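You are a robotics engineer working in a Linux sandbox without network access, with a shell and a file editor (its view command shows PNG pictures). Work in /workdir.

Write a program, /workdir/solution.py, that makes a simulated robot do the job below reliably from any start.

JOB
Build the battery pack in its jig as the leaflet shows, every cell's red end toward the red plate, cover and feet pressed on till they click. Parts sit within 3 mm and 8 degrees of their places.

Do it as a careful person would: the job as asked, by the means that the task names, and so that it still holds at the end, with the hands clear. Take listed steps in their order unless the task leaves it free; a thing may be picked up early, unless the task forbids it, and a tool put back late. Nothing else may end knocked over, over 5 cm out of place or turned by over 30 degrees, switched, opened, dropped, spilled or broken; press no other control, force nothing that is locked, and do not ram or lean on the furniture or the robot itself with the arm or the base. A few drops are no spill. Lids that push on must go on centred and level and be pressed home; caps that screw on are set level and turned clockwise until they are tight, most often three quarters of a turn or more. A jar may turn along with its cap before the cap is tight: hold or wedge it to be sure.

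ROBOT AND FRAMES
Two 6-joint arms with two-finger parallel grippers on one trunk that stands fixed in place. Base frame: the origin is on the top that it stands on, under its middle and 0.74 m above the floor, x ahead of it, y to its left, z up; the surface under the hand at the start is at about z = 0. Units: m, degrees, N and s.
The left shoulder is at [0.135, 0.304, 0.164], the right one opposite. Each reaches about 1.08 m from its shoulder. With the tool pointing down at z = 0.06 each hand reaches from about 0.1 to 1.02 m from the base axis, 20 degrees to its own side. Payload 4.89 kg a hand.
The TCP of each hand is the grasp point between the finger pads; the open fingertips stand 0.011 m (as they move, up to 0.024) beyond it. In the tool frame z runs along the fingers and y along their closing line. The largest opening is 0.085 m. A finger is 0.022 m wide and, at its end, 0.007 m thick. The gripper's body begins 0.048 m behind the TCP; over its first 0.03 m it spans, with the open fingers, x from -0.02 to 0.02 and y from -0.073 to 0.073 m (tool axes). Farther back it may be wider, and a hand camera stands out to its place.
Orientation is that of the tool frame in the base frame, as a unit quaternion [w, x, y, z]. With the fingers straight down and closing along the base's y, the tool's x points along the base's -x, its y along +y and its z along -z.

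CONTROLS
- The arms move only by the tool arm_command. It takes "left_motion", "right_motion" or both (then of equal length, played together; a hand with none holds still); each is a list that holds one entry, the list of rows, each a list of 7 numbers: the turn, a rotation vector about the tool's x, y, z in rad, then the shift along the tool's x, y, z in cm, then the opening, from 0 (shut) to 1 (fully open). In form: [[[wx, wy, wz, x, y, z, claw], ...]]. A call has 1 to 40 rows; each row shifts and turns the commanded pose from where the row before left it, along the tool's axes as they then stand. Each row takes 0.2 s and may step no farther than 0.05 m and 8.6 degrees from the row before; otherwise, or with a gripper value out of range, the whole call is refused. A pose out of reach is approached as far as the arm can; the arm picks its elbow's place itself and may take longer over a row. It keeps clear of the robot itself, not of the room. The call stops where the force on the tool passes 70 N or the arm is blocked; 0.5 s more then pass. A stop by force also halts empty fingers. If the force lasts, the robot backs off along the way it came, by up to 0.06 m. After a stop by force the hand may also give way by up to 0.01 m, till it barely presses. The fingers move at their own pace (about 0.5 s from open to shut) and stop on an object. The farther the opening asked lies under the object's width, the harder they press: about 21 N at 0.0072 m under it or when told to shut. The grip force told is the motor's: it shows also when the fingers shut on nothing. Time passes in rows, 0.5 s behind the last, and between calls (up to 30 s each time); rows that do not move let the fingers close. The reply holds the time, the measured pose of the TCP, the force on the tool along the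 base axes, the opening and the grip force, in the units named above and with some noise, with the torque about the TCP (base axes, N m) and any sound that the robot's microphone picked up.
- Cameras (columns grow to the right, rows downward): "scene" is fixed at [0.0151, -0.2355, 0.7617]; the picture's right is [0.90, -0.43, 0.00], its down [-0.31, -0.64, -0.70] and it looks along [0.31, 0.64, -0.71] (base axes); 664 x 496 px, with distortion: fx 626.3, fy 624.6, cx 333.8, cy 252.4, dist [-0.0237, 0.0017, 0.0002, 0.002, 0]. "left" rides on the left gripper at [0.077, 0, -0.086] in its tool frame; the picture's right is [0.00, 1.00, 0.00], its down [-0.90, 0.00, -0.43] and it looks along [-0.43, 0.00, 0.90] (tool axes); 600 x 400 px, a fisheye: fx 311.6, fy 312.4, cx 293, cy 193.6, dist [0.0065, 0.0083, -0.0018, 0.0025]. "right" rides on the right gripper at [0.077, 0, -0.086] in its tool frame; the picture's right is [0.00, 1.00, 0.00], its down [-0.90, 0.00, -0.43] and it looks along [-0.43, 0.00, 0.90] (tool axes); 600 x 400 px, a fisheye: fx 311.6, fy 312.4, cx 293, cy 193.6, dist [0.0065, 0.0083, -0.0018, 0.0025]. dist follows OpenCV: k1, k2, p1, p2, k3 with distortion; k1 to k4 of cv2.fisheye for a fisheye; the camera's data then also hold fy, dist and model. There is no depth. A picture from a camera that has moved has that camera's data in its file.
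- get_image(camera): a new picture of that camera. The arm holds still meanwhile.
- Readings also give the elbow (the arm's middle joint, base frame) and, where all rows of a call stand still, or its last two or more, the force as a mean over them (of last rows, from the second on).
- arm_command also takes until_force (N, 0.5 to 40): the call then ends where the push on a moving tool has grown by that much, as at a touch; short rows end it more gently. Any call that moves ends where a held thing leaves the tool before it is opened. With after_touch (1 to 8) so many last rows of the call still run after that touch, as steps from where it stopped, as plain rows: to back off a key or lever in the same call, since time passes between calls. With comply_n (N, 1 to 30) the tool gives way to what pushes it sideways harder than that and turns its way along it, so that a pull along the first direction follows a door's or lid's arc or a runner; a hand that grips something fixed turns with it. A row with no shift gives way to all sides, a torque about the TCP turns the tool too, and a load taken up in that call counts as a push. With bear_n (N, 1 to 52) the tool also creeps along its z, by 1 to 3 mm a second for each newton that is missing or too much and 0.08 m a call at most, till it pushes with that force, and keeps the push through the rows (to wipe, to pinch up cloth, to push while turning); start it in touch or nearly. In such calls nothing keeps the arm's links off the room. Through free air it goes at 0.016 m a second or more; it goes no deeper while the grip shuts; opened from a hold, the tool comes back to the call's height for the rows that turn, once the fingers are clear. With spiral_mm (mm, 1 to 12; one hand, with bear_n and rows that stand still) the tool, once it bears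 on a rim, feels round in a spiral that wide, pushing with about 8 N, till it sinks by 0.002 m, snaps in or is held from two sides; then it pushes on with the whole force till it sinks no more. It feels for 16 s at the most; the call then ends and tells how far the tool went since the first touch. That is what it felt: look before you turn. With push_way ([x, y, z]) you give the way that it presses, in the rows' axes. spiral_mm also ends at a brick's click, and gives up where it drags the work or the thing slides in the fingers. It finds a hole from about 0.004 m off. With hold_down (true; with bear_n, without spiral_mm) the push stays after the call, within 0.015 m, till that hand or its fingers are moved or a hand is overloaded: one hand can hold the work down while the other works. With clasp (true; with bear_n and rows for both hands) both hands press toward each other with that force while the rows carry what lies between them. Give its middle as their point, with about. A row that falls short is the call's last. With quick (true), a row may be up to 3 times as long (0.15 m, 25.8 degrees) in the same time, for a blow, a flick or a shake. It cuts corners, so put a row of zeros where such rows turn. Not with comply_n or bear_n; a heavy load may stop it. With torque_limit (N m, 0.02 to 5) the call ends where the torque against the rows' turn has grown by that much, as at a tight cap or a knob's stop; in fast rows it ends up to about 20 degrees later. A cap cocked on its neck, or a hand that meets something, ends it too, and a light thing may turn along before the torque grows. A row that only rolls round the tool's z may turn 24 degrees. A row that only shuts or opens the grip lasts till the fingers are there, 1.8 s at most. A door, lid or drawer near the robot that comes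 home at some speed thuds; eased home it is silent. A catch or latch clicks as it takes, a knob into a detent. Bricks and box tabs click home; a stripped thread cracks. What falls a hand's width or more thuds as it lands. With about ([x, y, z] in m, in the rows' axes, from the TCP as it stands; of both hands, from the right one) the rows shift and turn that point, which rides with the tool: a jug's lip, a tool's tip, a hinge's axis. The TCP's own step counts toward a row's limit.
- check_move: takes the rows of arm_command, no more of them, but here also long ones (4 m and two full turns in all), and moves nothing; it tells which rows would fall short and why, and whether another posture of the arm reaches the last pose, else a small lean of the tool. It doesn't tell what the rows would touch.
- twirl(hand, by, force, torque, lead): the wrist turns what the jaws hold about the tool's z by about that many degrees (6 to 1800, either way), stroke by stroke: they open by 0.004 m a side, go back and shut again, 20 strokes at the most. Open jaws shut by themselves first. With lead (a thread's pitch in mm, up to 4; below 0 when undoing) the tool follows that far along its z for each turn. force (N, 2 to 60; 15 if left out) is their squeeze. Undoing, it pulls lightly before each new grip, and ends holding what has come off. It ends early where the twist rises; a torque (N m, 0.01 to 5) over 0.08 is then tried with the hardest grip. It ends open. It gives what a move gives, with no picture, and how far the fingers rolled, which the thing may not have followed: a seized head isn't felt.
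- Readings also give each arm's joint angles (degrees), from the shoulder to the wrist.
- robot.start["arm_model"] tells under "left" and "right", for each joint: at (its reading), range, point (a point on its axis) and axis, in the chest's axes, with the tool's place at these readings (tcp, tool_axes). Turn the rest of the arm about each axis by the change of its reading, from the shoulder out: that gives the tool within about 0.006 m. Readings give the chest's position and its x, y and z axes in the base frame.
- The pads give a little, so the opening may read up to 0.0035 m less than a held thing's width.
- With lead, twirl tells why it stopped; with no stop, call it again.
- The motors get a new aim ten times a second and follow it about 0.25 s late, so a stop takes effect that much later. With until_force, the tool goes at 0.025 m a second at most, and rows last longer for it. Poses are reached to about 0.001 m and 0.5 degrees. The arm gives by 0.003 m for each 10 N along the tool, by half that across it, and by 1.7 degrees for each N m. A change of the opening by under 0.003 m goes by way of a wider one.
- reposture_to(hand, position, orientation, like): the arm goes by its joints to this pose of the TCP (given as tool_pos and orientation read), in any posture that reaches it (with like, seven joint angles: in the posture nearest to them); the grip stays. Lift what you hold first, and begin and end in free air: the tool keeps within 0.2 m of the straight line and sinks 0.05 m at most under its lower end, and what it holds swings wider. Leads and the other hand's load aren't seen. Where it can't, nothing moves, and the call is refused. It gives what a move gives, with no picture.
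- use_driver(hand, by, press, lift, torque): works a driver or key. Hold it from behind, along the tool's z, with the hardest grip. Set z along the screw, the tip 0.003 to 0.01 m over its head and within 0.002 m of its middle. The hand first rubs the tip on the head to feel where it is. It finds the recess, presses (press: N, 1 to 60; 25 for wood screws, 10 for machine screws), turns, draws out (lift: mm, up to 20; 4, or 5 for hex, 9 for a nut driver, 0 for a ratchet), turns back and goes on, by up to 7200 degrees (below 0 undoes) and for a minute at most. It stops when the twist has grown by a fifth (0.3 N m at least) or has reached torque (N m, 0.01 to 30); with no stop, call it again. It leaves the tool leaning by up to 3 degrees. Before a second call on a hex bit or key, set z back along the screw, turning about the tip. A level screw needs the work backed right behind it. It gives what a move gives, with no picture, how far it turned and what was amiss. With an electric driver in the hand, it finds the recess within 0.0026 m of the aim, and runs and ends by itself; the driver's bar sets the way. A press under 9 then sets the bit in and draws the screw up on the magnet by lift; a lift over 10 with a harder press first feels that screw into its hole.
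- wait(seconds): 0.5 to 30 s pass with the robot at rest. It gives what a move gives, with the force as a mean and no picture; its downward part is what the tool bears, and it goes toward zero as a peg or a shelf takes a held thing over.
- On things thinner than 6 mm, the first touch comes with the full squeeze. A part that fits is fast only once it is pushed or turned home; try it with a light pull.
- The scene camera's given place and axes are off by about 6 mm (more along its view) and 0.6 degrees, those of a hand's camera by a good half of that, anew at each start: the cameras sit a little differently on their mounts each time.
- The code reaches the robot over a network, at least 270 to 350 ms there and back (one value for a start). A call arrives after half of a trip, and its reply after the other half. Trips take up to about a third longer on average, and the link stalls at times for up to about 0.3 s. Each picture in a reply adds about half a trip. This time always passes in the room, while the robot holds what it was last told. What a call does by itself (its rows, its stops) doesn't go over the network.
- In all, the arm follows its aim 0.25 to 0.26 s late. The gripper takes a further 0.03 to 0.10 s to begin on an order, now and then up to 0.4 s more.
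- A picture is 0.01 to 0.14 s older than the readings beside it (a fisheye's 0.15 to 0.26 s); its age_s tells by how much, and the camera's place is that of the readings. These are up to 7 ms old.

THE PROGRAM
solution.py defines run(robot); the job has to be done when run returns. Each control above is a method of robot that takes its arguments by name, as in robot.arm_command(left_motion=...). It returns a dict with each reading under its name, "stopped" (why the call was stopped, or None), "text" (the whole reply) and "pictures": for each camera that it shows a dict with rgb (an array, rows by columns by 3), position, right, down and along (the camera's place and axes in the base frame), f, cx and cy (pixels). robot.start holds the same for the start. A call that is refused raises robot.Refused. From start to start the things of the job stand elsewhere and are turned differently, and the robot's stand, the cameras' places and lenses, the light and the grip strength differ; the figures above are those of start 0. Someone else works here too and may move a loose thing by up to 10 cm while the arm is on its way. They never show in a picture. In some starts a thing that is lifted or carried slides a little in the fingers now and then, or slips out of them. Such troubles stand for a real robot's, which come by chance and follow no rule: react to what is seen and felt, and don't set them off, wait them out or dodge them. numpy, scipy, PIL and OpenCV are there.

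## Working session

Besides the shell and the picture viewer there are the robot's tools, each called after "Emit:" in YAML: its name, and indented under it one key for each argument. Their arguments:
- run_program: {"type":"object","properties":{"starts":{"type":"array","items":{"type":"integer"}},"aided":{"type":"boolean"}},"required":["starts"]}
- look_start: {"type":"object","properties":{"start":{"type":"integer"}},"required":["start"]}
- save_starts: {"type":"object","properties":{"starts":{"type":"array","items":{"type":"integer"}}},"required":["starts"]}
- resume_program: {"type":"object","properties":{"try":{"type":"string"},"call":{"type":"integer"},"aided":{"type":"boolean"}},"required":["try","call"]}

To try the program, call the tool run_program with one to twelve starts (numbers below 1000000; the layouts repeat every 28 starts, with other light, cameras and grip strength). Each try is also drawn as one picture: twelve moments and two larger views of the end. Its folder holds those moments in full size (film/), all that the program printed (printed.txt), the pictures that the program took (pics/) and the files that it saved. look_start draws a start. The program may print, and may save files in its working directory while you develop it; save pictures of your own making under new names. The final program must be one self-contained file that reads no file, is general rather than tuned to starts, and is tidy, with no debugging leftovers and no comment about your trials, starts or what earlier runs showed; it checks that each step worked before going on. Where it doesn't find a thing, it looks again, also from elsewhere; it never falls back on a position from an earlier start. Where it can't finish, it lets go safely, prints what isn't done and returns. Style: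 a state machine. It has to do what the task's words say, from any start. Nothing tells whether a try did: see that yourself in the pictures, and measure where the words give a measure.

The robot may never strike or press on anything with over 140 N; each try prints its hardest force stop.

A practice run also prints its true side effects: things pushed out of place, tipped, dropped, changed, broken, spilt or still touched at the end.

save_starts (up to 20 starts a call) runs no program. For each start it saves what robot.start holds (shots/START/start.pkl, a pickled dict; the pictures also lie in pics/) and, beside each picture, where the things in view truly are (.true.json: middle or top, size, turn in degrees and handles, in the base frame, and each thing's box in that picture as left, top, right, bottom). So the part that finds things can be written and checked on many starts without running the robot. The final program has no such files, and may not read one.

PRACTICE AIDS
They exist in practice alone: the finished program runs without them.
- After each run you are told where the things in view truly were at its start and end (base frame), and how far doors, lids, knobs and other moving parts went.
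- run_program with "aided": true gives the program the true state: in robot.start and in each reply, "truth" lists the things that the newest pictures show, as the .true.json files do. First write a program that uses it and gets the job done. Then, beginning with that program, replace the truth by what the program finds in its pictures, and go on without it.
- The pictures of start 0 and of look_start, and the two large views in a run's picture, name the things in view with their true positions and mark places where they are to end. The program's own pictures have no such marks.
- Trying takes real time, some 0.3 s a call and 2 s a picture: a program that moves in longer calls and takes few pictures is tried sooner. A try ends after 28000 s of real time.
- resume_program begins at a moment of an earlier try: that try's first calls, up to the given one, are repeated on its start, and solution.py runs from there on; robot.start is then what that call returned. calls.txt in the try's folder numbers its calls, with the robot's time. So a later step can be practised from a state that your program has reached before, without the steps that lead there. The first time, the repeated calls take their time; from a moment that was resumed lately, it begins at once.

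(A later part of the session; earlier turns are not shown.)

Emit:
run_program:
  starts: [168,176,179,182,183,185,187,188,190,192,194,195]

```text
start 168: the program ran to its end; ended at 799 s after 476 calls; force stops 0; side effects: none; picture: runs/042_start168/film.png
truly, at the start (base frame, m): black contact plate middle [0.273, 0.422, 0.013], turned -6.0 degrees; blue contact plate middle [0.194, 0.43, 0.013], turned -6.0 degrees; yellow contact plate middle [0.313, 0.418, 0.013], turned -6.0 degrees; red contact plate middle [0.233, 0.426, 0.013], turned -6.0 degrees; green protection board middle [0.391, 0.225, 0.016], turned -85.0 degrees; white thermal fuse middle [0.353, 0.414, 0.013], turned -96.0 degrees; teal lithium cell middle [0.324, 0.317, 0.013], turned 5.0 degrees; teal lithium cell middle [0.327, 0.278, 0.013], turned 5.0 degrees; teal lithium cell middle [0.331, 0.239, 0.013], turned -175.0 degrees; teal lithium cell middle [0.334, 0.2, 0.013], turned 5.0 degrees; teal lithium cell middle [0.338, 0.161, 0.013], turned -175.0 degrees; teal lithium cell middle [0.341, 0.123, 0.013], turned 5.0 degrees; pack cover middle [0.472, 0.194, 0.009], turned -86.0 degrees; pack foot middle [0.497, 0.338, 0.006], turned -93.0 degrees; pack foot middle [0.395, 0.528, 0.006], turned -101.0 degrees; contact rack middle [0.273, 0.422, 0.005], turned -96.0 degrees
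truly, at the end (base frame, m): black contact plate middle [0.237, 0.33, 0.018], turned -91.0 degrees; blue contact plate middle [0.237, 0.256, 0.018], turned -90.0 degrees; yellow contact plate middle [0.236, 0.184, 0.018], turned -90.0 degrees; red contact plate middle [0.236, 0.111, 0.018], turned -90.0 degrees; green protection board middle [0.261, 0.255, 0.02], turned -90.0 degrees; white thermal fuse middle [0.261, 0.152, 0.018], turned -90.0 degrees; teal lithium cell middle [0.248, 0.22, 0.018], turned -90.0 degrees; teal lithium cell middle [0.248, 0.147, 0.018], turned -90.0 degrees; teal lithium cell middle [0.226, 0.293, 0.018], turned -90.0 degrees; teal lithium cell middle [0.226, 0.22, 0.018], turned -90.0 degrees; teal lithium cell middle [0.248, 0.294, 0.018], turned -90.0 degrees; teal lithium cell middle [0.226, 0.148, 0.018], turned -90.0 degrees; pack cover middle [0.24, 0.22, 0.025], turned -90.0 degrees; pack foot middle [0.232, 0.318, 0.036], turned -49.0 degrees; pack foot middle [0.232, 0.122, 0.036], turned -28.0 degrees; green main board middle [0.445, -0.3, 0.018], turned -90.0 degrees
APPROACH: the foot is not where it was seen
The battery pack is built.

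start 176: the program ran to its end; ended at 935 s after 565 calls; force stops 0; side effects: none; picture: runs/042_start176/film.png
truly, at the start (base frame, m): black contact plate middle [0.245, 0.43, 0.013], turned 26.0 degrees; blue contact plate middle [0.173, 0.395, 0.013], turned 26.0 degrees; yellow contact plate middle [0.281, 0.447, 0.013], turned 26.0 degrees; red contact plate middle [0.209, 0.412, 0.013], turned 26.0 degrees; green protection board middle [0.385, 0.195, 0.016], turned -92.0 degrees; white thermal fuse middle [0.317, 0.465, 0.013], turned -64.0 degrees; teal lithium cell middle [0.329, 0.294, 0.013], turned -2.0 degrees; teal lithium cell middle [0.328, 0.255, 0.013], turned -2.0 degrees; teal lithium cell middle [0.327, 0.216, 0.013], turned 178.0 degrees; teal lithium cell middle [0.325, 0.177, 0.013], turned -2.0 degrees; teal lithium cell middle [0.324, 0.138, 0.013], turned 178.0 degrees; teal lithium cell middle [0.323, 0.099, 0.013], turned -2.0 degrees; pack cover middle [0.462, 0.256, 0.009], turned -84.0 degrees; pack foot middle [0.395, 0.349, 0.006], turned -107.0 degrees; pack foot middle [0.395, 0.506, 0.006], turned -124.0 degrees; slim netbook battery middle [0.467, -0.055, 0.006], turned -90.0 degrees
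truly, at the end (base frame, m): black contact plate middle [0.237, 0.329, 0.018], turned 90.0 degrees; blue contact plate middle [0.237, 0.256, 0.018], turned 90.0 degrees; yellow contact plate middle [0.237, 0.184, 0.018], turned 90.0 degrees; red contact plate middle [0.237, 0.111, 0.018], turned -90.0 degrees; green protection board middle [0.262, 0.256, 0.02], turned -90.0 degrees; white thermal fuse middle [0.262, 0.152, 0.018], turned -90.0 degrees; teal lithium cell middle [0.248, 0.148, 0.018], turned -90.0 degrees; teal lithium cell middle [0.226, 0.293, 0.018], turned -90.0 degrees; teal lithium cell middle [0.247, 0.22, 0.018], turned -90.0 degrees; teal lithium cell middle [0.226, 0.22, 0.018], turned -90.0 degrees; teal lithium cell middle [0.248, 0.293, 0.018], turned -90.0 degrees; teal lithium cell middle [0.227, 0.148, 0.018], turned -90.0 degrees; pack cover middle [0.24, 0.22, 0.025], turned -90.0 degrees; pack foot middle [0.232, 0.318, 0.036], turned -115.0 degrees; pack foot middle [0.232, 0.122, 0.036], turned -52.0 degrees; green main board middle [0.445, -0.3, 0.018], turned -90.0 degrees
GRASP: the right hand does not get to the blue plate
The battery pack is built.

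start 179: the program ran to its end; ended at 850 s after 522 calls; force stops 0; side effects: none; picture: runs/042_start179/film.png
truly, at the start (base frame, m): black contact plate middle [0.305, 0.407, 0.013], turned 9.0 degrees; blue contact plate middle [0.225, 0.395, 0.013], turned 9.0 degrees; yellow contact plate middle [0.344, 0.413, 0.013], turned 9.0 degrees; red contact plate middle [0.265, 0.401, 0.013], turned 9.0 degrees; green protection board middle [0.394, 0.225, 0.016], turned -85.0 degrees; white thermal fuse middle [0.384, 0.419, 0.013], turned -81.0 degrees; teal lithium cell middle [0.326, 0.316, 0.013], turned 5.0 degrees; teal lithium cell middle [0.33, 0.278, 0.013], turned 5.0 degrees; teal lithium cell middle [0.333, 0.239, 0.013], turned -175.0 degrees; teal lithium cell middle [0.337, 0.2, 0.013], turned 5.0 degrees; teal lithium cell middle [0.34, 0.161, 0.013], turned -175.0 degrees; teal lithium cell middle [0.344, 0.122, 0.013], turned 5.0 degrees; pack cover middle [0.465, 0.221, 0.009], turned -88.0 degrees; pack foot middle [0.464, 0.409, 0.006], turned -60.0 degrees; pack foot middle [0.376, 0.501, 0.006], turned -65.0 degrees; slim netbook battery middle [0.467, -0.055, 0.006], turned -90.0 degrees
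truly, at the end (base frame, m): black contact plate middle [0.237, 0.329, 0.018], turned 90.0 degrees; blue contact plate middle [0.237, 0.256, 0.018], turned 90.0 degrees; yellow contact plate middle [0.237, 0.183, 0.018], turned 90.0 degrees; red contact plate middle [0.237, 0.111, 0.018], turned -90.0 degrees; green protection board middle [0.262, 0.255, 0.02], turned -90.0 degrees; white thermal fuse middle [0.262, 0.152, 0.018], turned -90.0 degrees; teal lithium cell middle [0.226, 0.147, 0.018], turned -90.0 degrees; teal lithium cell middle [0.248, 0.147, 0.018], turned -90.0 degrees; teal lithium cell middle [0.225, 0.293, 0.018], turned -90.0 degrees; teal lithium cell middle [0.247, 0.293, 0.018], turned -90.0 degrees; teal lithium cell middle [0.226, 0.22, 0.018], turned -90.0 degrees; pack cover middle [0.24, 0.22, 0.025], turned -90.0 degrees; pack foot middle [0.232, 0.318, 0.036], turned -27.0 degrees; pack foot middle [0.232, 0.122, 0.036], turned 8.0 degrees; green main board middle [0.445, -0.3, 0.018], turned -90.0 degrees; netbook leaflet middle [0.614, -0.28, 0.133], turned -90.0 degrees
The battery pack is built.

start 182: the program ran to its end; ended at 1106 s after 703 calls; force stops 0; side effects: none; picture: runs/042_start182/film.png
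truly, at the start (base frame, m): black contact plate middle [0.235, 0.448, 0.013], turned -23.0 degrees; blue contact plate middle [0.161, 0.479, 0.013], turned -23.0 degrees; yellow contact plate middle [0.272, 0.432, 0.013], turned -23.0 degrees; red contact plate middle [0.198, 0.463, 0.013], turned -23.0 degrees; green protection board middle [0.394, 0.172, 0.016], turned -88.0 degrees; white thermal fuse middle [0.309, 0.417, 0.013], turned -113.0 degrees; teal lithium cell middle [0.331, 0.267, 0.013], turned 2.0 degrees; teal lithium cell middle [0.333, 0.228, 0.013], turned 2.0 degrees; teal lithium cell middle [0.335, 0.189, 0.013], turned -178.0 degrees; teal lithium cell middle [0.336, 0.15, 0.013], turned 2.0 degrees; teal lithium cell middle [0.338, 0.111, 0.013], turned -178.0 degrees; teal lithium cell middle [0.339, 0.072, 0.013], turned 2.0 degrees; pack cover middle [0.466, 0.208, 0.009], turned -87.0 degrees; pack foot middle [0.363, 0.525, 0.006], turned -58.0 degrees; pack foot middle [0.341, 0.32, 0.006], turned -123.0 degrees; contact rack middle [0.235, 0.448, 0.005], turned -113.0 degrees
truly, at the end (base frame, m): black contact plate middle [0.237, 0.329, 0.018], turned -90.0 degrees; blue contact plate middle [0.237, 0.256, 0.018], turned -90.0 degrees; green protection board middle [0.262, 0.255, 0.02], turned -90.0 degrees; white thermal fuse middle [0.261, 0.152, 0.018], turned -90.0 degrees; teal lithium cell middle [0.226, 0.293, 0.018], turned -90.0 degrees; teal lithium cell middle [0.247, 0.22, 0.018], turned -90.0 degrees; teal lithium cell middle [0.226, 0.22, 0.018], turned -90.0 degrees; teal lithium cell middle [0.248, 0.292, 0.018], turned -90.0 degrees; pack cover middle [0.24, 0.22, 0.025], turned -90.0 degrees; pack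 foot middle [0.232, 0.122, 0.036], turned 30.0 degrees; pack foot middle [0.232, 0.318, 0.036], turned -133.0 degrees; green main board middle [0.445, -0.3, 0.018], turned -90.0 degrees; netbook leaflet middle [0.614, -0.28, 0.133], turned -90.0 degrees; board rest middle [0.445, -0.3, 0.006], turned -90.0 degrees; blue netbook chassis middle [0.288, -0.3, 0.014], turned -90.0 degrees; blower fan middle [0.378, -0.098, 0.005], turned -86.0 degrees
PLAN: no grip takes the blue plate to its seat
DISLODGE: the blue plate cannot be reached with the fingertips
APPROACH: the foot is not where it was seen
The battery pack is built.

start 183: the program ran to its end; ended at 889 s after 527 calls; force stops 0; side effects: none; picture: runs/042_start183/film.png
truly, at the start (base frame, m): black contact plate middle [0.242, 0.684, 0.013], turned 7.0 degrees; blue contact plate middle [0.162, 0.674, 0.013], turned 7.0 degrees; yellow contact plate middle [0.281, 0.689, 0.013], turned 7.0 degrees; red contact plate middle [0.202, 0.679, 0.013], turned 7.0 degrees; green protection board middle [0.394, 0.443, 0.016], turned -96.0 degrees; white thermal fuse middle [0.321, 0.695, 0.013], turned -83.0 degrees; teal lithium cell middle [0.345, 0.546, 0.013], turned -6.0 degrees; teal lithium cell middle [0.341, 0.508, 0.013], turned -6.0 degrees; teal lithium cell middle [0.337, 0.469, 0.013], turned 174.0 degrees; teal lithium cell middle [0.333, 0.43, 0.013], turned -6.0 degrees; teal lithium cell middle [0.329, 0.391, 0.013], turned 174.0 degrees; teal lithium cell middle [0.324, 0.352, 0.013], turned -6.0 degrees; pack cover middle [0.465, 0.405, 0.009], turned -92.0 degrees; pack foot middle [0.409, 0.701, 0.006], turned -111.0 degrees; pack foot middle [0.465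, 0.695, 0.006], turned -122.0 degrees; netbook leaflet middle [0.614, -0.08, 0.133], turned -90.0 degrees
truly, at the end (base frame, m): green protection board middle [0.262, 0.455, 0.02], turned -90.0 degrees; pack cover middle [0.24, 0.42, 0.025], turned -90.0 degrees; pack foot middle [0.233, 0.322, 0.036], turned -78.0 degrees; pack foot middle [0.232, 0.518, 0.036], turned -17.0 degrees; grey netbook speaker middle [0.458, -0.305, 0.005], turned -95.0 degrees; purple usb board middle [0.336, -0.406, 0.015], turned -90.0 degrees; grey netbook speaker middle [0.458, -0.385, 0.005], turned -85.0 degrees; card rest middle [0.282, -0.348, 0.006], turned -90.0 degrees; green main board middle [0.445, -0.1, 0.018], turned -90.0 degrees; board rest middle [0.445, -0.1, 0.006], turned -90.0 degrees; blue netbook chassis middle [0.288, -0.1, 0.014], turned -90.0 degrees; netbook leaflet middle [0.614, -0.08, 0.133], turned -90.0 degrees
The battery pack is built.

start 185: the program ran to its end; ended at 912 s after 518 calls; force stops 0; side effects: none; picture: runs/042_start185/film.png
truly, at the start (base frame, m): black contact plate middle [0.329, 0.456, 0.013], turned 30.0 degrees; blue contact plate middle [0.26, 0.416, 0.013], turned 30.0 degrees; yellow contact plate middle [0.364, 0.476, 0.013], turned 30.0 degrees; red contact plate middle [0.295, 0.436, 0.013], turned 30.0 degrees; green protection board middle [0.417, 0.19, 0.016], turned -90.0 degrees; white thermal fuse middle [0.399, 0.496, 0.013], turned -60.0 degrees; teal lithium cell middle [0.358, 0.287, 0.013], turned 0.0 degrees; teal lithium cell middle [0.358, 0.248, 0.013], turned 0.0 degrees; teal lithium cell middle [0.358, 0.209, 0.013], turned -180.0 degrees; teal lithium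 cell middle [0.359, 0.17, 0.013], turned 0.0 degrees; teal lithium cell middle [0.359, 0.131, 0.013], turned -180.0 degrees; teal lithium cell middle [0.359, 0.092, 0.013], turned 0.0 degrees; pack cover middle [0.472, 0.22, 0.009], turned -90.0 degrees; pack foot middle [0.495, 0.412, 0.006], turned -78.0 degrees; pack foot middle [0.462, 0.376, 0.006], turned -113.0 degrees; contact rack middle [0.329, 0.456, 0.005], turned -60.0 degrees
truly, at the end (base frame, m): black contact plate middle [0.236, 0.329, 0.018], turned 90.0 degrees; blue contact plate middle [0.237, 0.256, 0.018], turned 90.0 degrees; yellow contact plate middle [0.236, 0.184, 0.018], turned 90.0 degrees; red contact plate middle [0.237, 0.111, 0.018], turned 90.0 degrees; green protection board middle [0.262, 0.255, 0.02], turned -90.0 degrees; white thermal fuse middle [0.262, 0.152, 0.018], turned -90.0 degrees; teal lithium cell middle [0.248, 0.22, 0.018], turned -90.0 degrees; teal lithium cell middle [0.248, 0.148, 0.018], turned -90.0 degrees; teal lithium cell middle [0.226, 0.22, 0.018], turned -90.0 degrees; teal lithium cell middle [0.247, 0.293, 0.018], turned -90.0 degrees; pack cover middle [0.24, 0.22, 0.025], turned -90.0 degrees; pack foot middle [0.232, 0.122, 0.036], turned -142.0 degrees; pack foot middle [0.232, 0.318, 0.036], turned -78.0 degrees; green main board middle [0.445, -0.3, 0.018], turned -90.0 degrees; netbook leaflet middle [0.614, -0.28, 0.133], turned -90.0 degrees; board rest middle [0.445, -0.3, 0.006], turned -90.0 degrees
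CARRY: the right arm was stopped: stopped in row 9 (right hand): the held thing left the tool; the commanded pose is now the measured one
APPROACH: the foot is not where it was seen
The battery pack is built.

start 187: the program ran to its end; ended at 990 s after 592 calls; force stops 0; side effects: none; picture: runs/042_start187/film.png
truly, at the start (base frame, m): black contact plate middle [0.244, 0.434, 0.013], turned -2.0 degrees; blue contact plate middle [0.164, 0.437, 0.013], turned -2.0 degrees; yellow contact plate middle [0.284, 0.432, 0.013], turned -2.0 degrees; red contact plate middle [0.204, 0.435, 0.013], turned -2.0 degrees; green protection board middle [0.396, 0.242, 0.016], turned -96.0 degrees; white thermal fuse middle [0.324, 0.431, 0.013], turned -92.0 degrees; teal lithium cell middle [0.348, 0.345, 0.013], turned -6.0 degrees; teal lithium cell middle [0.344, 0.306, 0.013], turned -6.0 degrees; teal lithium cell middle [0.34, 0.268, 0.013], turned 174.0 degrees; teal lithium cell middle [0.335, 0.229, 0.013], turned -6.0 degrees; teal lithium cell middle [0.331, 0.19, 0.013], turned 174.0 degrees; teal lithium cell middle [0.327, 0.151, 0.013], turned -6.0 degrees; pack cover middle [0.472, 0.22, 0.009], turned -90.0 degrees; pack foot middle [0.444, 0.502, 0.006], turned -122.0 degrees; pack foot middle [0.371, 0.524, 0.006], turned -54.0 degrees; contact rack middle [0.244, 0.434, 0.005], turned -92.0 degrees
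truly, at the end (base frame, m): black contact plate middle [0.237, 0.329, 0.018], turned -90.0 degrees; blue contact plate middle [0.237, 0.256, 0.018], turned 90.0 degrees; yellow contact plate middle [0.237, 0.184, 0.018], turned -90.0 degrees; red contact plate middle [0.237, 0.111, 0.018], turned -90.0 degrees; green protection board middle [0.261, 0.255, 0.02], turned -90.0 degrees; white thermal fuse middle [0.261, 0.152, 0.018], turned -90.0 degrees; teal lithium cell middle [0.226, 0.147, 0.018], turned -90.0 degrees; teal lithium cell middle [0.248, 0.22, 0.018], turned -90.0 degrees; teal lithium cell middle [0.226, 0.292, 0.018], turned -90.0 degrees; teal lithium cell middle [0.248, 0.147, 0.018], turned -90.0 degrees; teal lithium cell middle [0.247, 0.292, 0.018], turned -90.0 degrees; teal lithium cell middle [0.226, 0.22, 0.018], turned -90.0 degrees; pack cover middle [0.24, 0.22, 0.025], turned -90.0 degrees; pack foot middle [0.232, 0.318, 0.036], turned -92.0 degrees; pack foot middle [0.232, 0.122, 0.036], turned 0.0 degrees; green main board middle [0.445, -0.3, 0.018], turned -90.0 degrees
The battery pack is built.

start 188: the program ran to its end; ended at 908 s after 537 calls; force stops 0; side effects: none; picture: runs/042_start188/film.png
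truly, at the start (base frame, m): black contact plate middle [0.273, 0.657, 0.013], turned -14.0 degrees; blue contact plate middle [0.196, 0.677, 0.013], turned -14.0 degrees; yellow contact plate middle [0.312, 0.647, 0.013], turned -14.0 degrees; red contact plate middle [0.234, 0.667, 0.013], turned -14.0 degrees; green protection board middle [0.405, 0.432, 0.016], turned -96.0 degrees; white thermal fuse middle [0.351, 0.637, 0.013], turned -104.0 degrees; teal lithium cell middle [0.356, 0.535, 0.013], turned -6.0 degrees; teal lithium cell middle [0.352, 0.496, 0.013], turned -6.0 degrees; teal lithium cell middle [0.348, 0.457, 0.013], turned 174.0 degrees; teal lithium cell middle [0.344, 0.419, 0.013], turned -6.0 degrees; teal lithium cell middle [0.34, 0.38, 0.013], turned 174.0 degrees; teal lithium cell middle [0.336, 0.341, 0.013], turned -6.0 degrees; pack cover middle [0.472, 0.42, 0.009], turned -90.0 degrees; pack foot middle [0.43, 0.699, 0.006], turned -64.0 degrees; pack foot middle [0.478, 0.654, 0.006], turned -55.0 degrees; contact rack middle [0.273, 0.657, 0.005], turned -104.0 degrees
truly, at the end (base frame, m): green protection board middle [0.261, 0.455, 0.02], turned -90.0 degrees; pack cover middle [0.24, 0.42, 0.025], turned -90.0 degrees; pack foot middle [0.232, 0.322, 0.036], turned -31.0 degrees; pack foot middle [0.232, 0.518, 0.036], turned 97.0 degrees; grey netbook speaker middle [0.458, -0.305, 0.005], turned -95.0 degrees; purple usb board middle [0.336, -0.406, 0.015], turned -90.0 degrees; grey netbook speaker middle [0.458, -0.385, 0.005], turned -85.0 degrees; green main board middle [0.445, -0.1, 0.018], turned -90.0 degrees; card rest middle [0.282, -0.348, 0.006], turned -90.0 degrees; board rest middle [0.445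, -0.1, 0.006], turned -90.0 degrees; blue netbook chassis middle [0.288, -0.1, 0.014], turned -90.0 degrees; netbook leaflet middle [0.614, -0.08, 0.133], turned -90.0 degrees
The battery pack is built.

start 190: the program ran to its end; ended at 828 s after 471 calls; force stops 0; side effects: none; picture: runs/042_start190/film.png
truly, at the start (base frame, m): black contact plate middle [0.263, 0.678, 0.013], turned 5.0 degrees; blue contact plate middle [0.184, 0.671, 0.013], turned 5.0 degrees; yellow contact plate middle [0.303, 0.682, 0.013], turned 5.0 degrees; red contact plate middle [0.223, 0.675, 0.013], turned 5.0 degrees; green protection board middle [0.403, 0.385, 0.016], turned -97.0 degrees; white thermal fuse middle [0.343, 0.685, 0.013], turned -85.0 degrees; teal lithium cell middle [0.357, 0.489, 0.013], turned -7.0 degrees; teal lithium cell middle [0.352, 0.45, 0.013], turned -7.0 degrees; teal lithium cell middle [0.347, 0.412, 0.013], turned 173.0 degrees; teal lithium cell middle [0.342, 0.373, 0.013], turned -7.0 degrees; teal lithium cell middle [0.338, 0.334, 0.013], turned 173.0 degrees; teal lithium cell middle [0.333, 0.295, 0.013], turned -7.0 degrees; pack cover middle [0.472, 0.42, 0.009], turned -90.0 degrees; pack foot middle [0.414, 0.673, 0.006], turned -64.0 degrees; pack foot middle [0.401, 0.721, 0.006], turned -67.0 degrees; slim netbook battery middle [0.467, 0.145, 0.006], turned -90.0 degrees
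truly, at the end (base frame, m): green protection board middle [0.262, 0.455, 0.02], turned -90.0 degrees; pack cover middle [0.24, 0.42, 0.025], turned -90.0 degrees; pack foot middle [0.232, 0.518, 0.036], turned 8.0 degrees; pack foot middle [0.232, 0.322, 0.036], turned -34.0 degrees; grey netbook speaker middle [0.458, -0.305, 0.005], turned -95.0 degrees; purple usb board middle [0.336, -0.406, 0.015], turned -90.0 degrees; grey netbook speaker middle [0.458, -0.385, 0.005], turned -85.0 degrees; card rest middle [0.282, -0.348, 0.006], turned -90.0 degrees; green main board middle [0.445, -0.1, 0.018], turned -90.0 degrees; board rest middle [0.445, -0.1, 0.006], turned -90.0 degrees; blue netbook chassis middle [0.288, -0.1, 0.014], turned -90.0 degrees; netbook leaflet middle [0.614, -0.08, 0.133], turned -90.0 degrees
The battery pack is built.

start 192: the program ran to its end; ended at 862 s after 510 calls; force stops 0; side effects: none; picture: runs/042_start192/film.png
truly, at the start (base frame, m): black contact plate middle [0.259, 0.455, 0.013], turned 20.0 degrees; blue contact plate middle [0.184, 0.427, 0.013], turned 20.0 degrees; yellow contact plate middle [0.296, 0.469, 0.013], turned 20.0 degrees; red contact plate middle [0.221, 0.441, 0.013], turned 20.0 degrees; green protection board middle [0.386, 0.173, 0.016], turned -89.0 degrees; white thermal fuse middle [0.334, 0.483, 0.013], turned -70.0 degrees; teal lithium cell middle [0.325, 0.269, 0.013], turned 1.0 degrees; teal lithium cell middle [0.326, 0.23, 0.013], turned 1.0 degrees; teal lithium cell middle [0.327, 0.191, 0.013], turned -179.0 degrees; teal lithium cell middle [0.328, 0.152, 0.013], turned 1.0 degrees; teal lithium cell middle [0.329, 0.113, 0.013], turned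 -179.0 degrees; teal lithium cell middle [0.33, 0.074, 0.013], turned 1.0 degrees; pack cover middle [0.459, 0.173, 0.009], turned -89.0 degrees; pack foot middle [0.398, 0.446, 0.006], turned -105.0 degrees; pack foot middle [0.388, 0.382, 0.006], turned -100.0 degrees; contact rack middle [0.259, 0.455, 0.005], turned -70.0 degrees
truly, at the end (base frame, m): black contact plate middle [0.237, 0.329, 0.018], turned 90.0 degrees; blue contact plate middle [0.237, 0.257, 0.018], turned 90.0 degrees; yellow contact plate middle [0.236, 0.184, 0.018], turned 90.0 degrees; red contact plate middle [0.237, 0.111, 0.018], turned -90.0 degrees; green protection board middle [0.261, 0.255, 0.02], turned -90.0 degrees; white thermal fuse middle [0.262, 0.152, 0.018], turned -90.0 degrees; teal lithium cell middle [0.248, 0.148, 0.018], turned -90.0 degrees; teal lithium cell middle [0.226, 0.293, 0.018], turned -89.0 degrees; teal lithium cell middle [0.247, 0.22, 0.018], turned -90.0 degrees; teal lithium cell middle [0.226, 0.22, 0.018], turned -90.0 degrees; teal lithium cell middle [0.248, 0.293, 0.018], turned -90.0 degrees; pack cover middle [0.24, 0.22, 0.025], turned -90.0 degrees; pack foot middle [0.232, 0.122, 0.036], turned -32.0 degrees; pack foot middle [0.232, 0.318, 0.036], turned -68.0 degrees; green main board middle [0.445, -0.3, 0.018], turned -90.0 degrees; netbook leaflet middle [0.614, -0.28, 0.133], turned -90.0 degrees
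The battery pack is built.

start 194: the program ran to its end; ended at 961 s after 576 calls; force stops 0; side effects: none; picture: runs/042_start194/film.png
truly, at the start (base frame, m): black contact plate middle [0.342, 0.449, 0.013], turned -22.0 degrees; blue contact plate middle [0.268, 0.48, 0.013], turned -22.0 degrees; yellow contact plate middle [0.379, 0.434, 0.013], turned -22.0 degrees; red contact plate middle [0.305, 0.464, 0.013], turned -22.0 degrees; green protection board middle [0.402, 0.195, 0.016], turned -89.0 degrees; white thermal fuse middle [0.416, 0.418, 0.013], turned -112.0 degrees; teal lithium cell middle [0.341, 0.291, 0.013], turned 1.0 degrees; teal lithium cell middle [0.342, 0.252, 0.013], turned 1.0 degrees; teal lithium cell middle [0.343, 0.213, 0.013], turned -179.0 degrees; teal lithium cell middle [0.343, 0.174, 0.013], turned 1.0 degrees; teal lithium cell middle [0.344, 0.135, 0.013], turned -179.0 degrees; teal lithium cell middle [0.345, 0.096, 0.013], turned 1.0 degrees; pack cover middle [0.465, 0.244, 0.009], turned -91.0 degrees; pack foot middle [0.5, 0.397, 0.006], turned -79.0 degrees; pack foot middle [0.361, 0.344, 0.006], turned -102.0 degrees; contact rack middle [0.342, 0.449, 0.005], turned -112.0 degrees
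truly, at the end (base frame, m): black contact plate middle [0.236, 0.33, 0.018], turned 90.0 degrees; blue contact plate middle [0.236, 0.257, 0.018], turned -90.0 degrees; yellow contact plate middle [0.237, 0.184, 0.018], turned 90.0 degrees; red contact plate middle [0.236, 0.111, 0.018], turned -90.0 degrees; green protection board middle [0.261, 0.256, 0.02], turned -90.0 degrees; white thermal fuse middle [0.261, 0.152, 0.018], turned -90.0 degrees; teal lithium cell middle [0.248, 0.147, 0.018], turned -90.0 degrees; teal lithium cell middle [0.226, 0.293, 0.018], turned -90.0 degrees; teal lithium cell middle [0.247, 0.22, 0.018], turned -90.0 degrees; teal lithium cell middle [0.226, 0.221, 0.018], turned -90.0 degrees; teal lithium cell middle [0.247, 0.293, 0.018], turned -90.0 degrees; teal lithium cell middle [0.226, 0.147, 0.018], turned -90.0 degrees; pack cover middle [0.24, 0.22, 0.025], turned -90.0 degrees; pack foot middle [0.232, 0.122, 0.036], turned -119.0 degrees; pack foot middle [0.232, 0.318, 0.036], turned -139.0 degrees; green main board middle [0.445, -0.3, 0.018], turned -90.0 degrees
APPROACH: the foot is not where it was seen
The battery pack is built.

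start 195: the program ran to its end; ended at 969 s after 588 calls; force stops 0; side effects: none; picture: runs/042_start195/film.png
truly, at the start (base frame, m): black contact plate middle [0.308, 0.433, 0.013], turned 6.0 degrees; blue contact plate middle [0.229, 0.425, 0.013], turned 6.0 degrees; yellow contact plate middle [0.348, 0.437, 0.013], turned 6.0 degrees; red contact plate middle [0.269, 0.429, 0.013], turned 6.0 degrees; green protection board middle [0.401, 0.253, 0.016], turned -86.0 degrees; white thermal fuse middle [0.388, 0.441, 0.013], turned -84.0 degrees; teal lithium cell middle [0.336, 0.347, 0.013], turned 4.0 degrees; teal lithium cell middle [0.338, 0.308, 0.013], turned 4.0 degrees; teal lithium cell middle [0.341, 0.269, 0.013], turned -176.0 degrees; teal lithium cell middle [0.343, 0.23, 0.013], turned 4.0 degrees; teal lithium cell middle [0.346, 0.191, 0.013], turned -176.0 degrees; teal lithium cell middle [0.348, 0.152, 0.013], turned 4.0 degrees; pack cover middle [0.464, 0.228, 0.009], turned -90.0 degrees; pack foot middle [0.454, 0.492, 0.006], turned -110.0 degrees; pack foot middle [0.444, 0.447, 0.006], turned -77.0 degrees; slim netbook battery middle [0.467, -0.055, 0.006], turned -90.0 degrees
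truly, at the end (base frame, m): black contact plate middle [0.237, 0.33, 0.018], turned 90.0 degrees; blue contact plate middle [0.237, 0.257, 0.018], turned -90.0 degrees; yellow contact plate middle [0.237, 0.184, 0.018], turned 90.0 degrees; red contact plate middle [0.237, 0.111, 0.018], turned -90.0 degrees; green protection board middle [0.262, 0.255, 0.02], turned -90.0 degrees; teal lithium cell middle [0.226, 0.148, 0.018], turned -90.0 degrees; teal lithium cell middle [0.248, 0.148, 0.018], turned -90.0 degrees; teal lithium cell middle [0.248, 0.221, 0.018], turned -90.0 degrees; teal lithium cell middle [0.248, 0.293, 0.018], turned -90.0 degrees; teal lithium cell middle [0.226, 0.221, 0.018], turned -90.0 degrees; pack cover middle [0.24, 0.22, 0.025], turned -90.0 degrees; pack foot middle [0.232, 0.122, 0.036], turned 164.0 degrees; pack foot middle [0.232, 0.318, 0.036], turned -46.0 degrees; green main board middle [0.445, -0.3, 0.018], turned -90.0 degrees; netbook leaflet middle [0.614, -0.28, 0.133], turned -90.0 degrees; board rest middle [0.445, -0.3, 0.006], turned -90.0 degrees
The battery pack is built.
```

```bash
cd /workdir; ls; ls src dev; wc -l src/*.py; cat dev/build.py
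```

```text
dev
pics
runs
shots
solution.py
src
start0
view
dev:
a.txt
a1.py
a2.py
a3.py
a4.py
a5.py
a6.py
a7.py
a8.py
a9.py
b1.py
base0.py
build.py
cal006.npy
cam0.py
core.py
drop.py
drops.py
e.py
e1.py
ev.py
ev1.txt
ev2.txt
ev3.py
fake.py
hook.py
kin0.py
kinbot.py
m1.py
m1a.txt
m1b.txt
m2.py
m3.py
m4.py
m5.py
m6.py
mc.py
mc1.txt
mc2.txt
p1.py
p2.py
p3.py
p4.py
p5.py
p6.py
q1.py
q2.py
q3.py
q4.py
q5.py
q6.py
q7.py
q8.py
re1.py
show.sh
snap.py
src_v1
src_v2
src_v3
sub.py
t1.py
t10.py
t11.py
t12.py
t13.py
t14.py
t2.py
t3.py
t4.py
t5.py
t6.py
t7.py
t8.py
t9.py
u1.py
u2.py
u3.py
u4.py
u4_new.txt
u4_old.txt
u4a.txt
u4b.txt
u5.py
v1.py
v2.py
v3.py
v4.py
v5.py
vis.py
w1.py
w2.py
w3.py
w4.py
w5.py
w6.py
w7.py
x.py
x_stress.py
y1.py
y2.py
y3.py
y4.py
z1.py

src:
a_geometry.py
b_arm.py
c_vision.py
d_parts.py
e_planner.py
f_bench.py
g_job.py
   161 src/a_geometry.py
   215 src/b_arm.py
   236 src/c_vision.py
   348 src/d_parts.py
   256 src/e_planner.py
   186 src/f_bench.py
   535 src/g_job.py
  1937 total
import sys,glob,re
parts=sorted(glob.glob('/workdir/src/[a-z]_*.py'))
src=''.join(open(p).read() for p in parts)
open('/workdir/dev/core.py','w').write(src)
if sys.argv[1:]: out=src+''.join('\n\n'+open('/workdir/dev/'+p.split('/')[-1]).read() for p in sys.argv[1:])
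else:
    out=''.join(l for l in src.splitlines(True) if not re.match(r'\s*(if [^:]*: )?note\(',l))
    assert 'note(' not in out and 'true_near' not in out
compile(out,'solution.py','exec')
open('/workdir/solution.py','w').write(out.rstrip()+'\n')
```

```bash
cd /workdir; ls runs | tail -30; cat runs/042_start182/out.txt | head -80
```

```text
036_start108
036_start113
037_start5
038_start16
039_start27
040_start12
041_start140
041_start142
041_start143
041_start145
041_start146
041_start147
041_start148
041_start150
041_start155
041_start156
041_start160
041_start162
042_start168
042_start176
042_start179
042_start182
042_start183
042_start185
042_start187
042_start188
042_start190
042_start192
042_start194
042_start195
calibrated left 5 46 0.18 [-2.3  2.2  2.3 -0.   6.2 -2.3] [240.1 220.2   0.    0.    0.   -0.8]
calibrated right 5 41 0.11 [4.6 1.5 3.5 5.2 0.7 6.6] [239.9 219.7   0.    0.    0.   -1.3]
searched 6 []
black plate right pinch 1 cost 12.2 drop 6.0 ['Seat']
  hover [-0.  -0.2 -8.9] 1.0 0.71 []
  w 0.0396 in hand [-1.9  0.  -0.5  1.2 74.3 -4.3] 0.68 0.65 0.62 jig 2 [0. 0.] []
  feel 6.0 [0.1 0.2 6.1] clicks 0
  squared right 0.0056
   push -0.5 clicks 0
  blackness 0.9186743
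red plate right pinch 1 cost 14.1 drop 4.5 ['Seat']
  hover [ 0.2 -0.4 -3.2] 1.0 0.92 []
  w 0.0394 in hand [ -2.3  -0.   -0.3  -0.1 164.6   1.2] 0.66 0.88 0.73 jig 8 [ 0.  -0.5] []
  feel 4.5 [0.3 1.9 5. ] clicks 0
  squared right 0.0051
   push -0.7 clicks 0
  seated [ 0.7  1.3  0.8 58.2 -3.1 -5.1] 0.87 0.9
yellow plate left pinch 0 cost 6.7 drop 0.5 ['Seat']
yellow plate left pinch 1 cost 10.1 drop 4.0 ['Seat']
  hover [ 1.6 -0.7  0.8] 1.0 0.85 []
  w 0.0398 in hand [ -2.8  -0.2  -0.7  -0.9 109.    4.5] 0.62 0.84 0.81 jig 4 [ 0.3 -0.1] []
  feel 4.0 [ 0.5 -0.3  4.2] clicks 0
  squared left 0.0052
   push -0.4 clicks 0
  seated [  0.5  -0.9   1.  -75.7  -9.7   1.9] 0.87 0.91
blue plate left pinch 1 cost 20.8 drop 7.0 ['Seat']
blue plate left pinch 1 cost 20.8 drop 7.0 ['Seat']
blue plate right pinch 1 cost 20.3 drop 7.0 ['Seat']
blue plate right pinch 1 cost 20.3 drop 7.0 ['Seat']
blue plate right pinch 1 cost 26.5 drop 7.5 ['Seat']
blue plate right pinch 1 cost 26.5 drop 7.5 ['Seat']
blue plate left pinch 1 cost 26.7 drop 7.5 ['Seat']
blue plate left pinch 1 cost 26.7 drop 7.5 ['Seat']
blue plate right pinch 2 cost 29.0 drop 0.0 ['NoneType']
blue plate right pinch 2 cost 29.1 drop 0.0 ['NoneType']
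blue plate left pinch 2 cost 29.9 drop 0.0 ['NoneType']
blue plate left pinch 2 cost 29.9 drop 0.0 ['NoneType']
blue plate right pinch 2 cost 34.0 drop 0.0 ['NoneType']
blue plate right pinch 2 cost 36.1 drop 0.0 ['NoneType']
blue plate left pinch 2 cost 36.7 drop 0.0 ['NoneType']
blue plate right pinch 2 cost 38.1 drop 0.0 ['NoneType']
blue plate left pinch 2 cost 38.4 drop 0.0 ['NoneType']
blue plate right pinch 2 cost 41.4 drop 0.0 ['NoneType']
blue plate left pinch 2 cost 41.7 drop 0.0 ['NoneType']
blue plate right pinch 2 cost 44.0 drop 0.0 ['NoneType']
blue plate left pinch 2 cost 48.0 drop 0.0 ['NoneType']
blue plate left pinch 2 cost 48.3 drop 0.0 ['NoneType']
blue plate right pinch 2 cost 48.8 drop 0.0 ['NoneType']
blue plate right pinch 2 cost 51.0 drop 0.0 ['NoneType']
!! PLAN: no grip takes the blue plate to its seat

  dislodge [-7.  3.  0.] 0.003
!! DISLODGE: the blue plate cannot be reached with the fingertips

   cand blue plate [(0.91, [163, 478, 13], 1.0, 1), (0.91, [163, 478, 13], 1.0, 1), (0.88, [163, 478, 13], 1.0, 1)]
searched 3 []
blue plate right pinch 2 cost 46.5 drop 0.0 ['NoneType']
  hover [ 0.6 -0.3  0.2] 1.0 0.9 []
   cand blue plate [(0.9, [179, 394, 9], 1.0, 1), (0.9, [179, 394, 9], 1.0, 1), (0.9, [179, 394, 9], 1.0, 1)]
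   cand fuse [(0.93, [316, 413, 13], 1.0, 1), (0.93, [316, 413, 13], 1.0, 1), (0.91, [316, 413, 13], 1.0, 1)]
searched 3 []
blue plate right pinch 0 cost 14.2 drop 3.5 ['Seat']
blue plate right pinch 0 cost 14.2 drop 3.5 ['Seat']
blue plate right pinch 1 cost 16.0 drop 7.0 ['Seat']
  hover [-0.3  0.1  2.6] 1.0 0.87 []
  w 0.0395 in hand [ -2.5  -0.   -0.9  -0.1 132.3   1.1] 0.59 0.84 0.78 jig 4 [ 0.  -0.6] []
  feel 7.0 [ 0.4 -0.1  7. ] clicks 0
  squared right 0.0053
   push -0.4 clicks 0
  seated [  0.5  -1.1   0.2 -77.    4.2  11.4] 0.85 0.88
board right pinch 0 cost 3.0 drop 5.5 ['Seat']
  hover [-0.3  0.3  4.8] 1.0 0.88 []
  w 0.0039 in hand [-0.1 -0.3 -0.5  1.6 45.   5.3] 0.73 0.8 0.78 jig 4 [ 0.2 -0.3] []
  feel 5.5 [-0.1  0.5  6.5] clicks 0
   push -0.5 clicks 0
  seated [ 0.2  0.4  0.4 -6.5 12.8 -5.4] 0.78 0.87
fuse right pinch 0 cost 2.6 drop 5.0 ['Seat']
  hover [ -0.3   0.4 -15. ] 1.0 0.99 []
  w 0.0039 in hand [ 0.  0. -0. -0. -0.  0.] 0 0 0 jig 1 [0. 0.] []
  feel 5.0 [0.1 0.  5.4] clicks 0
```

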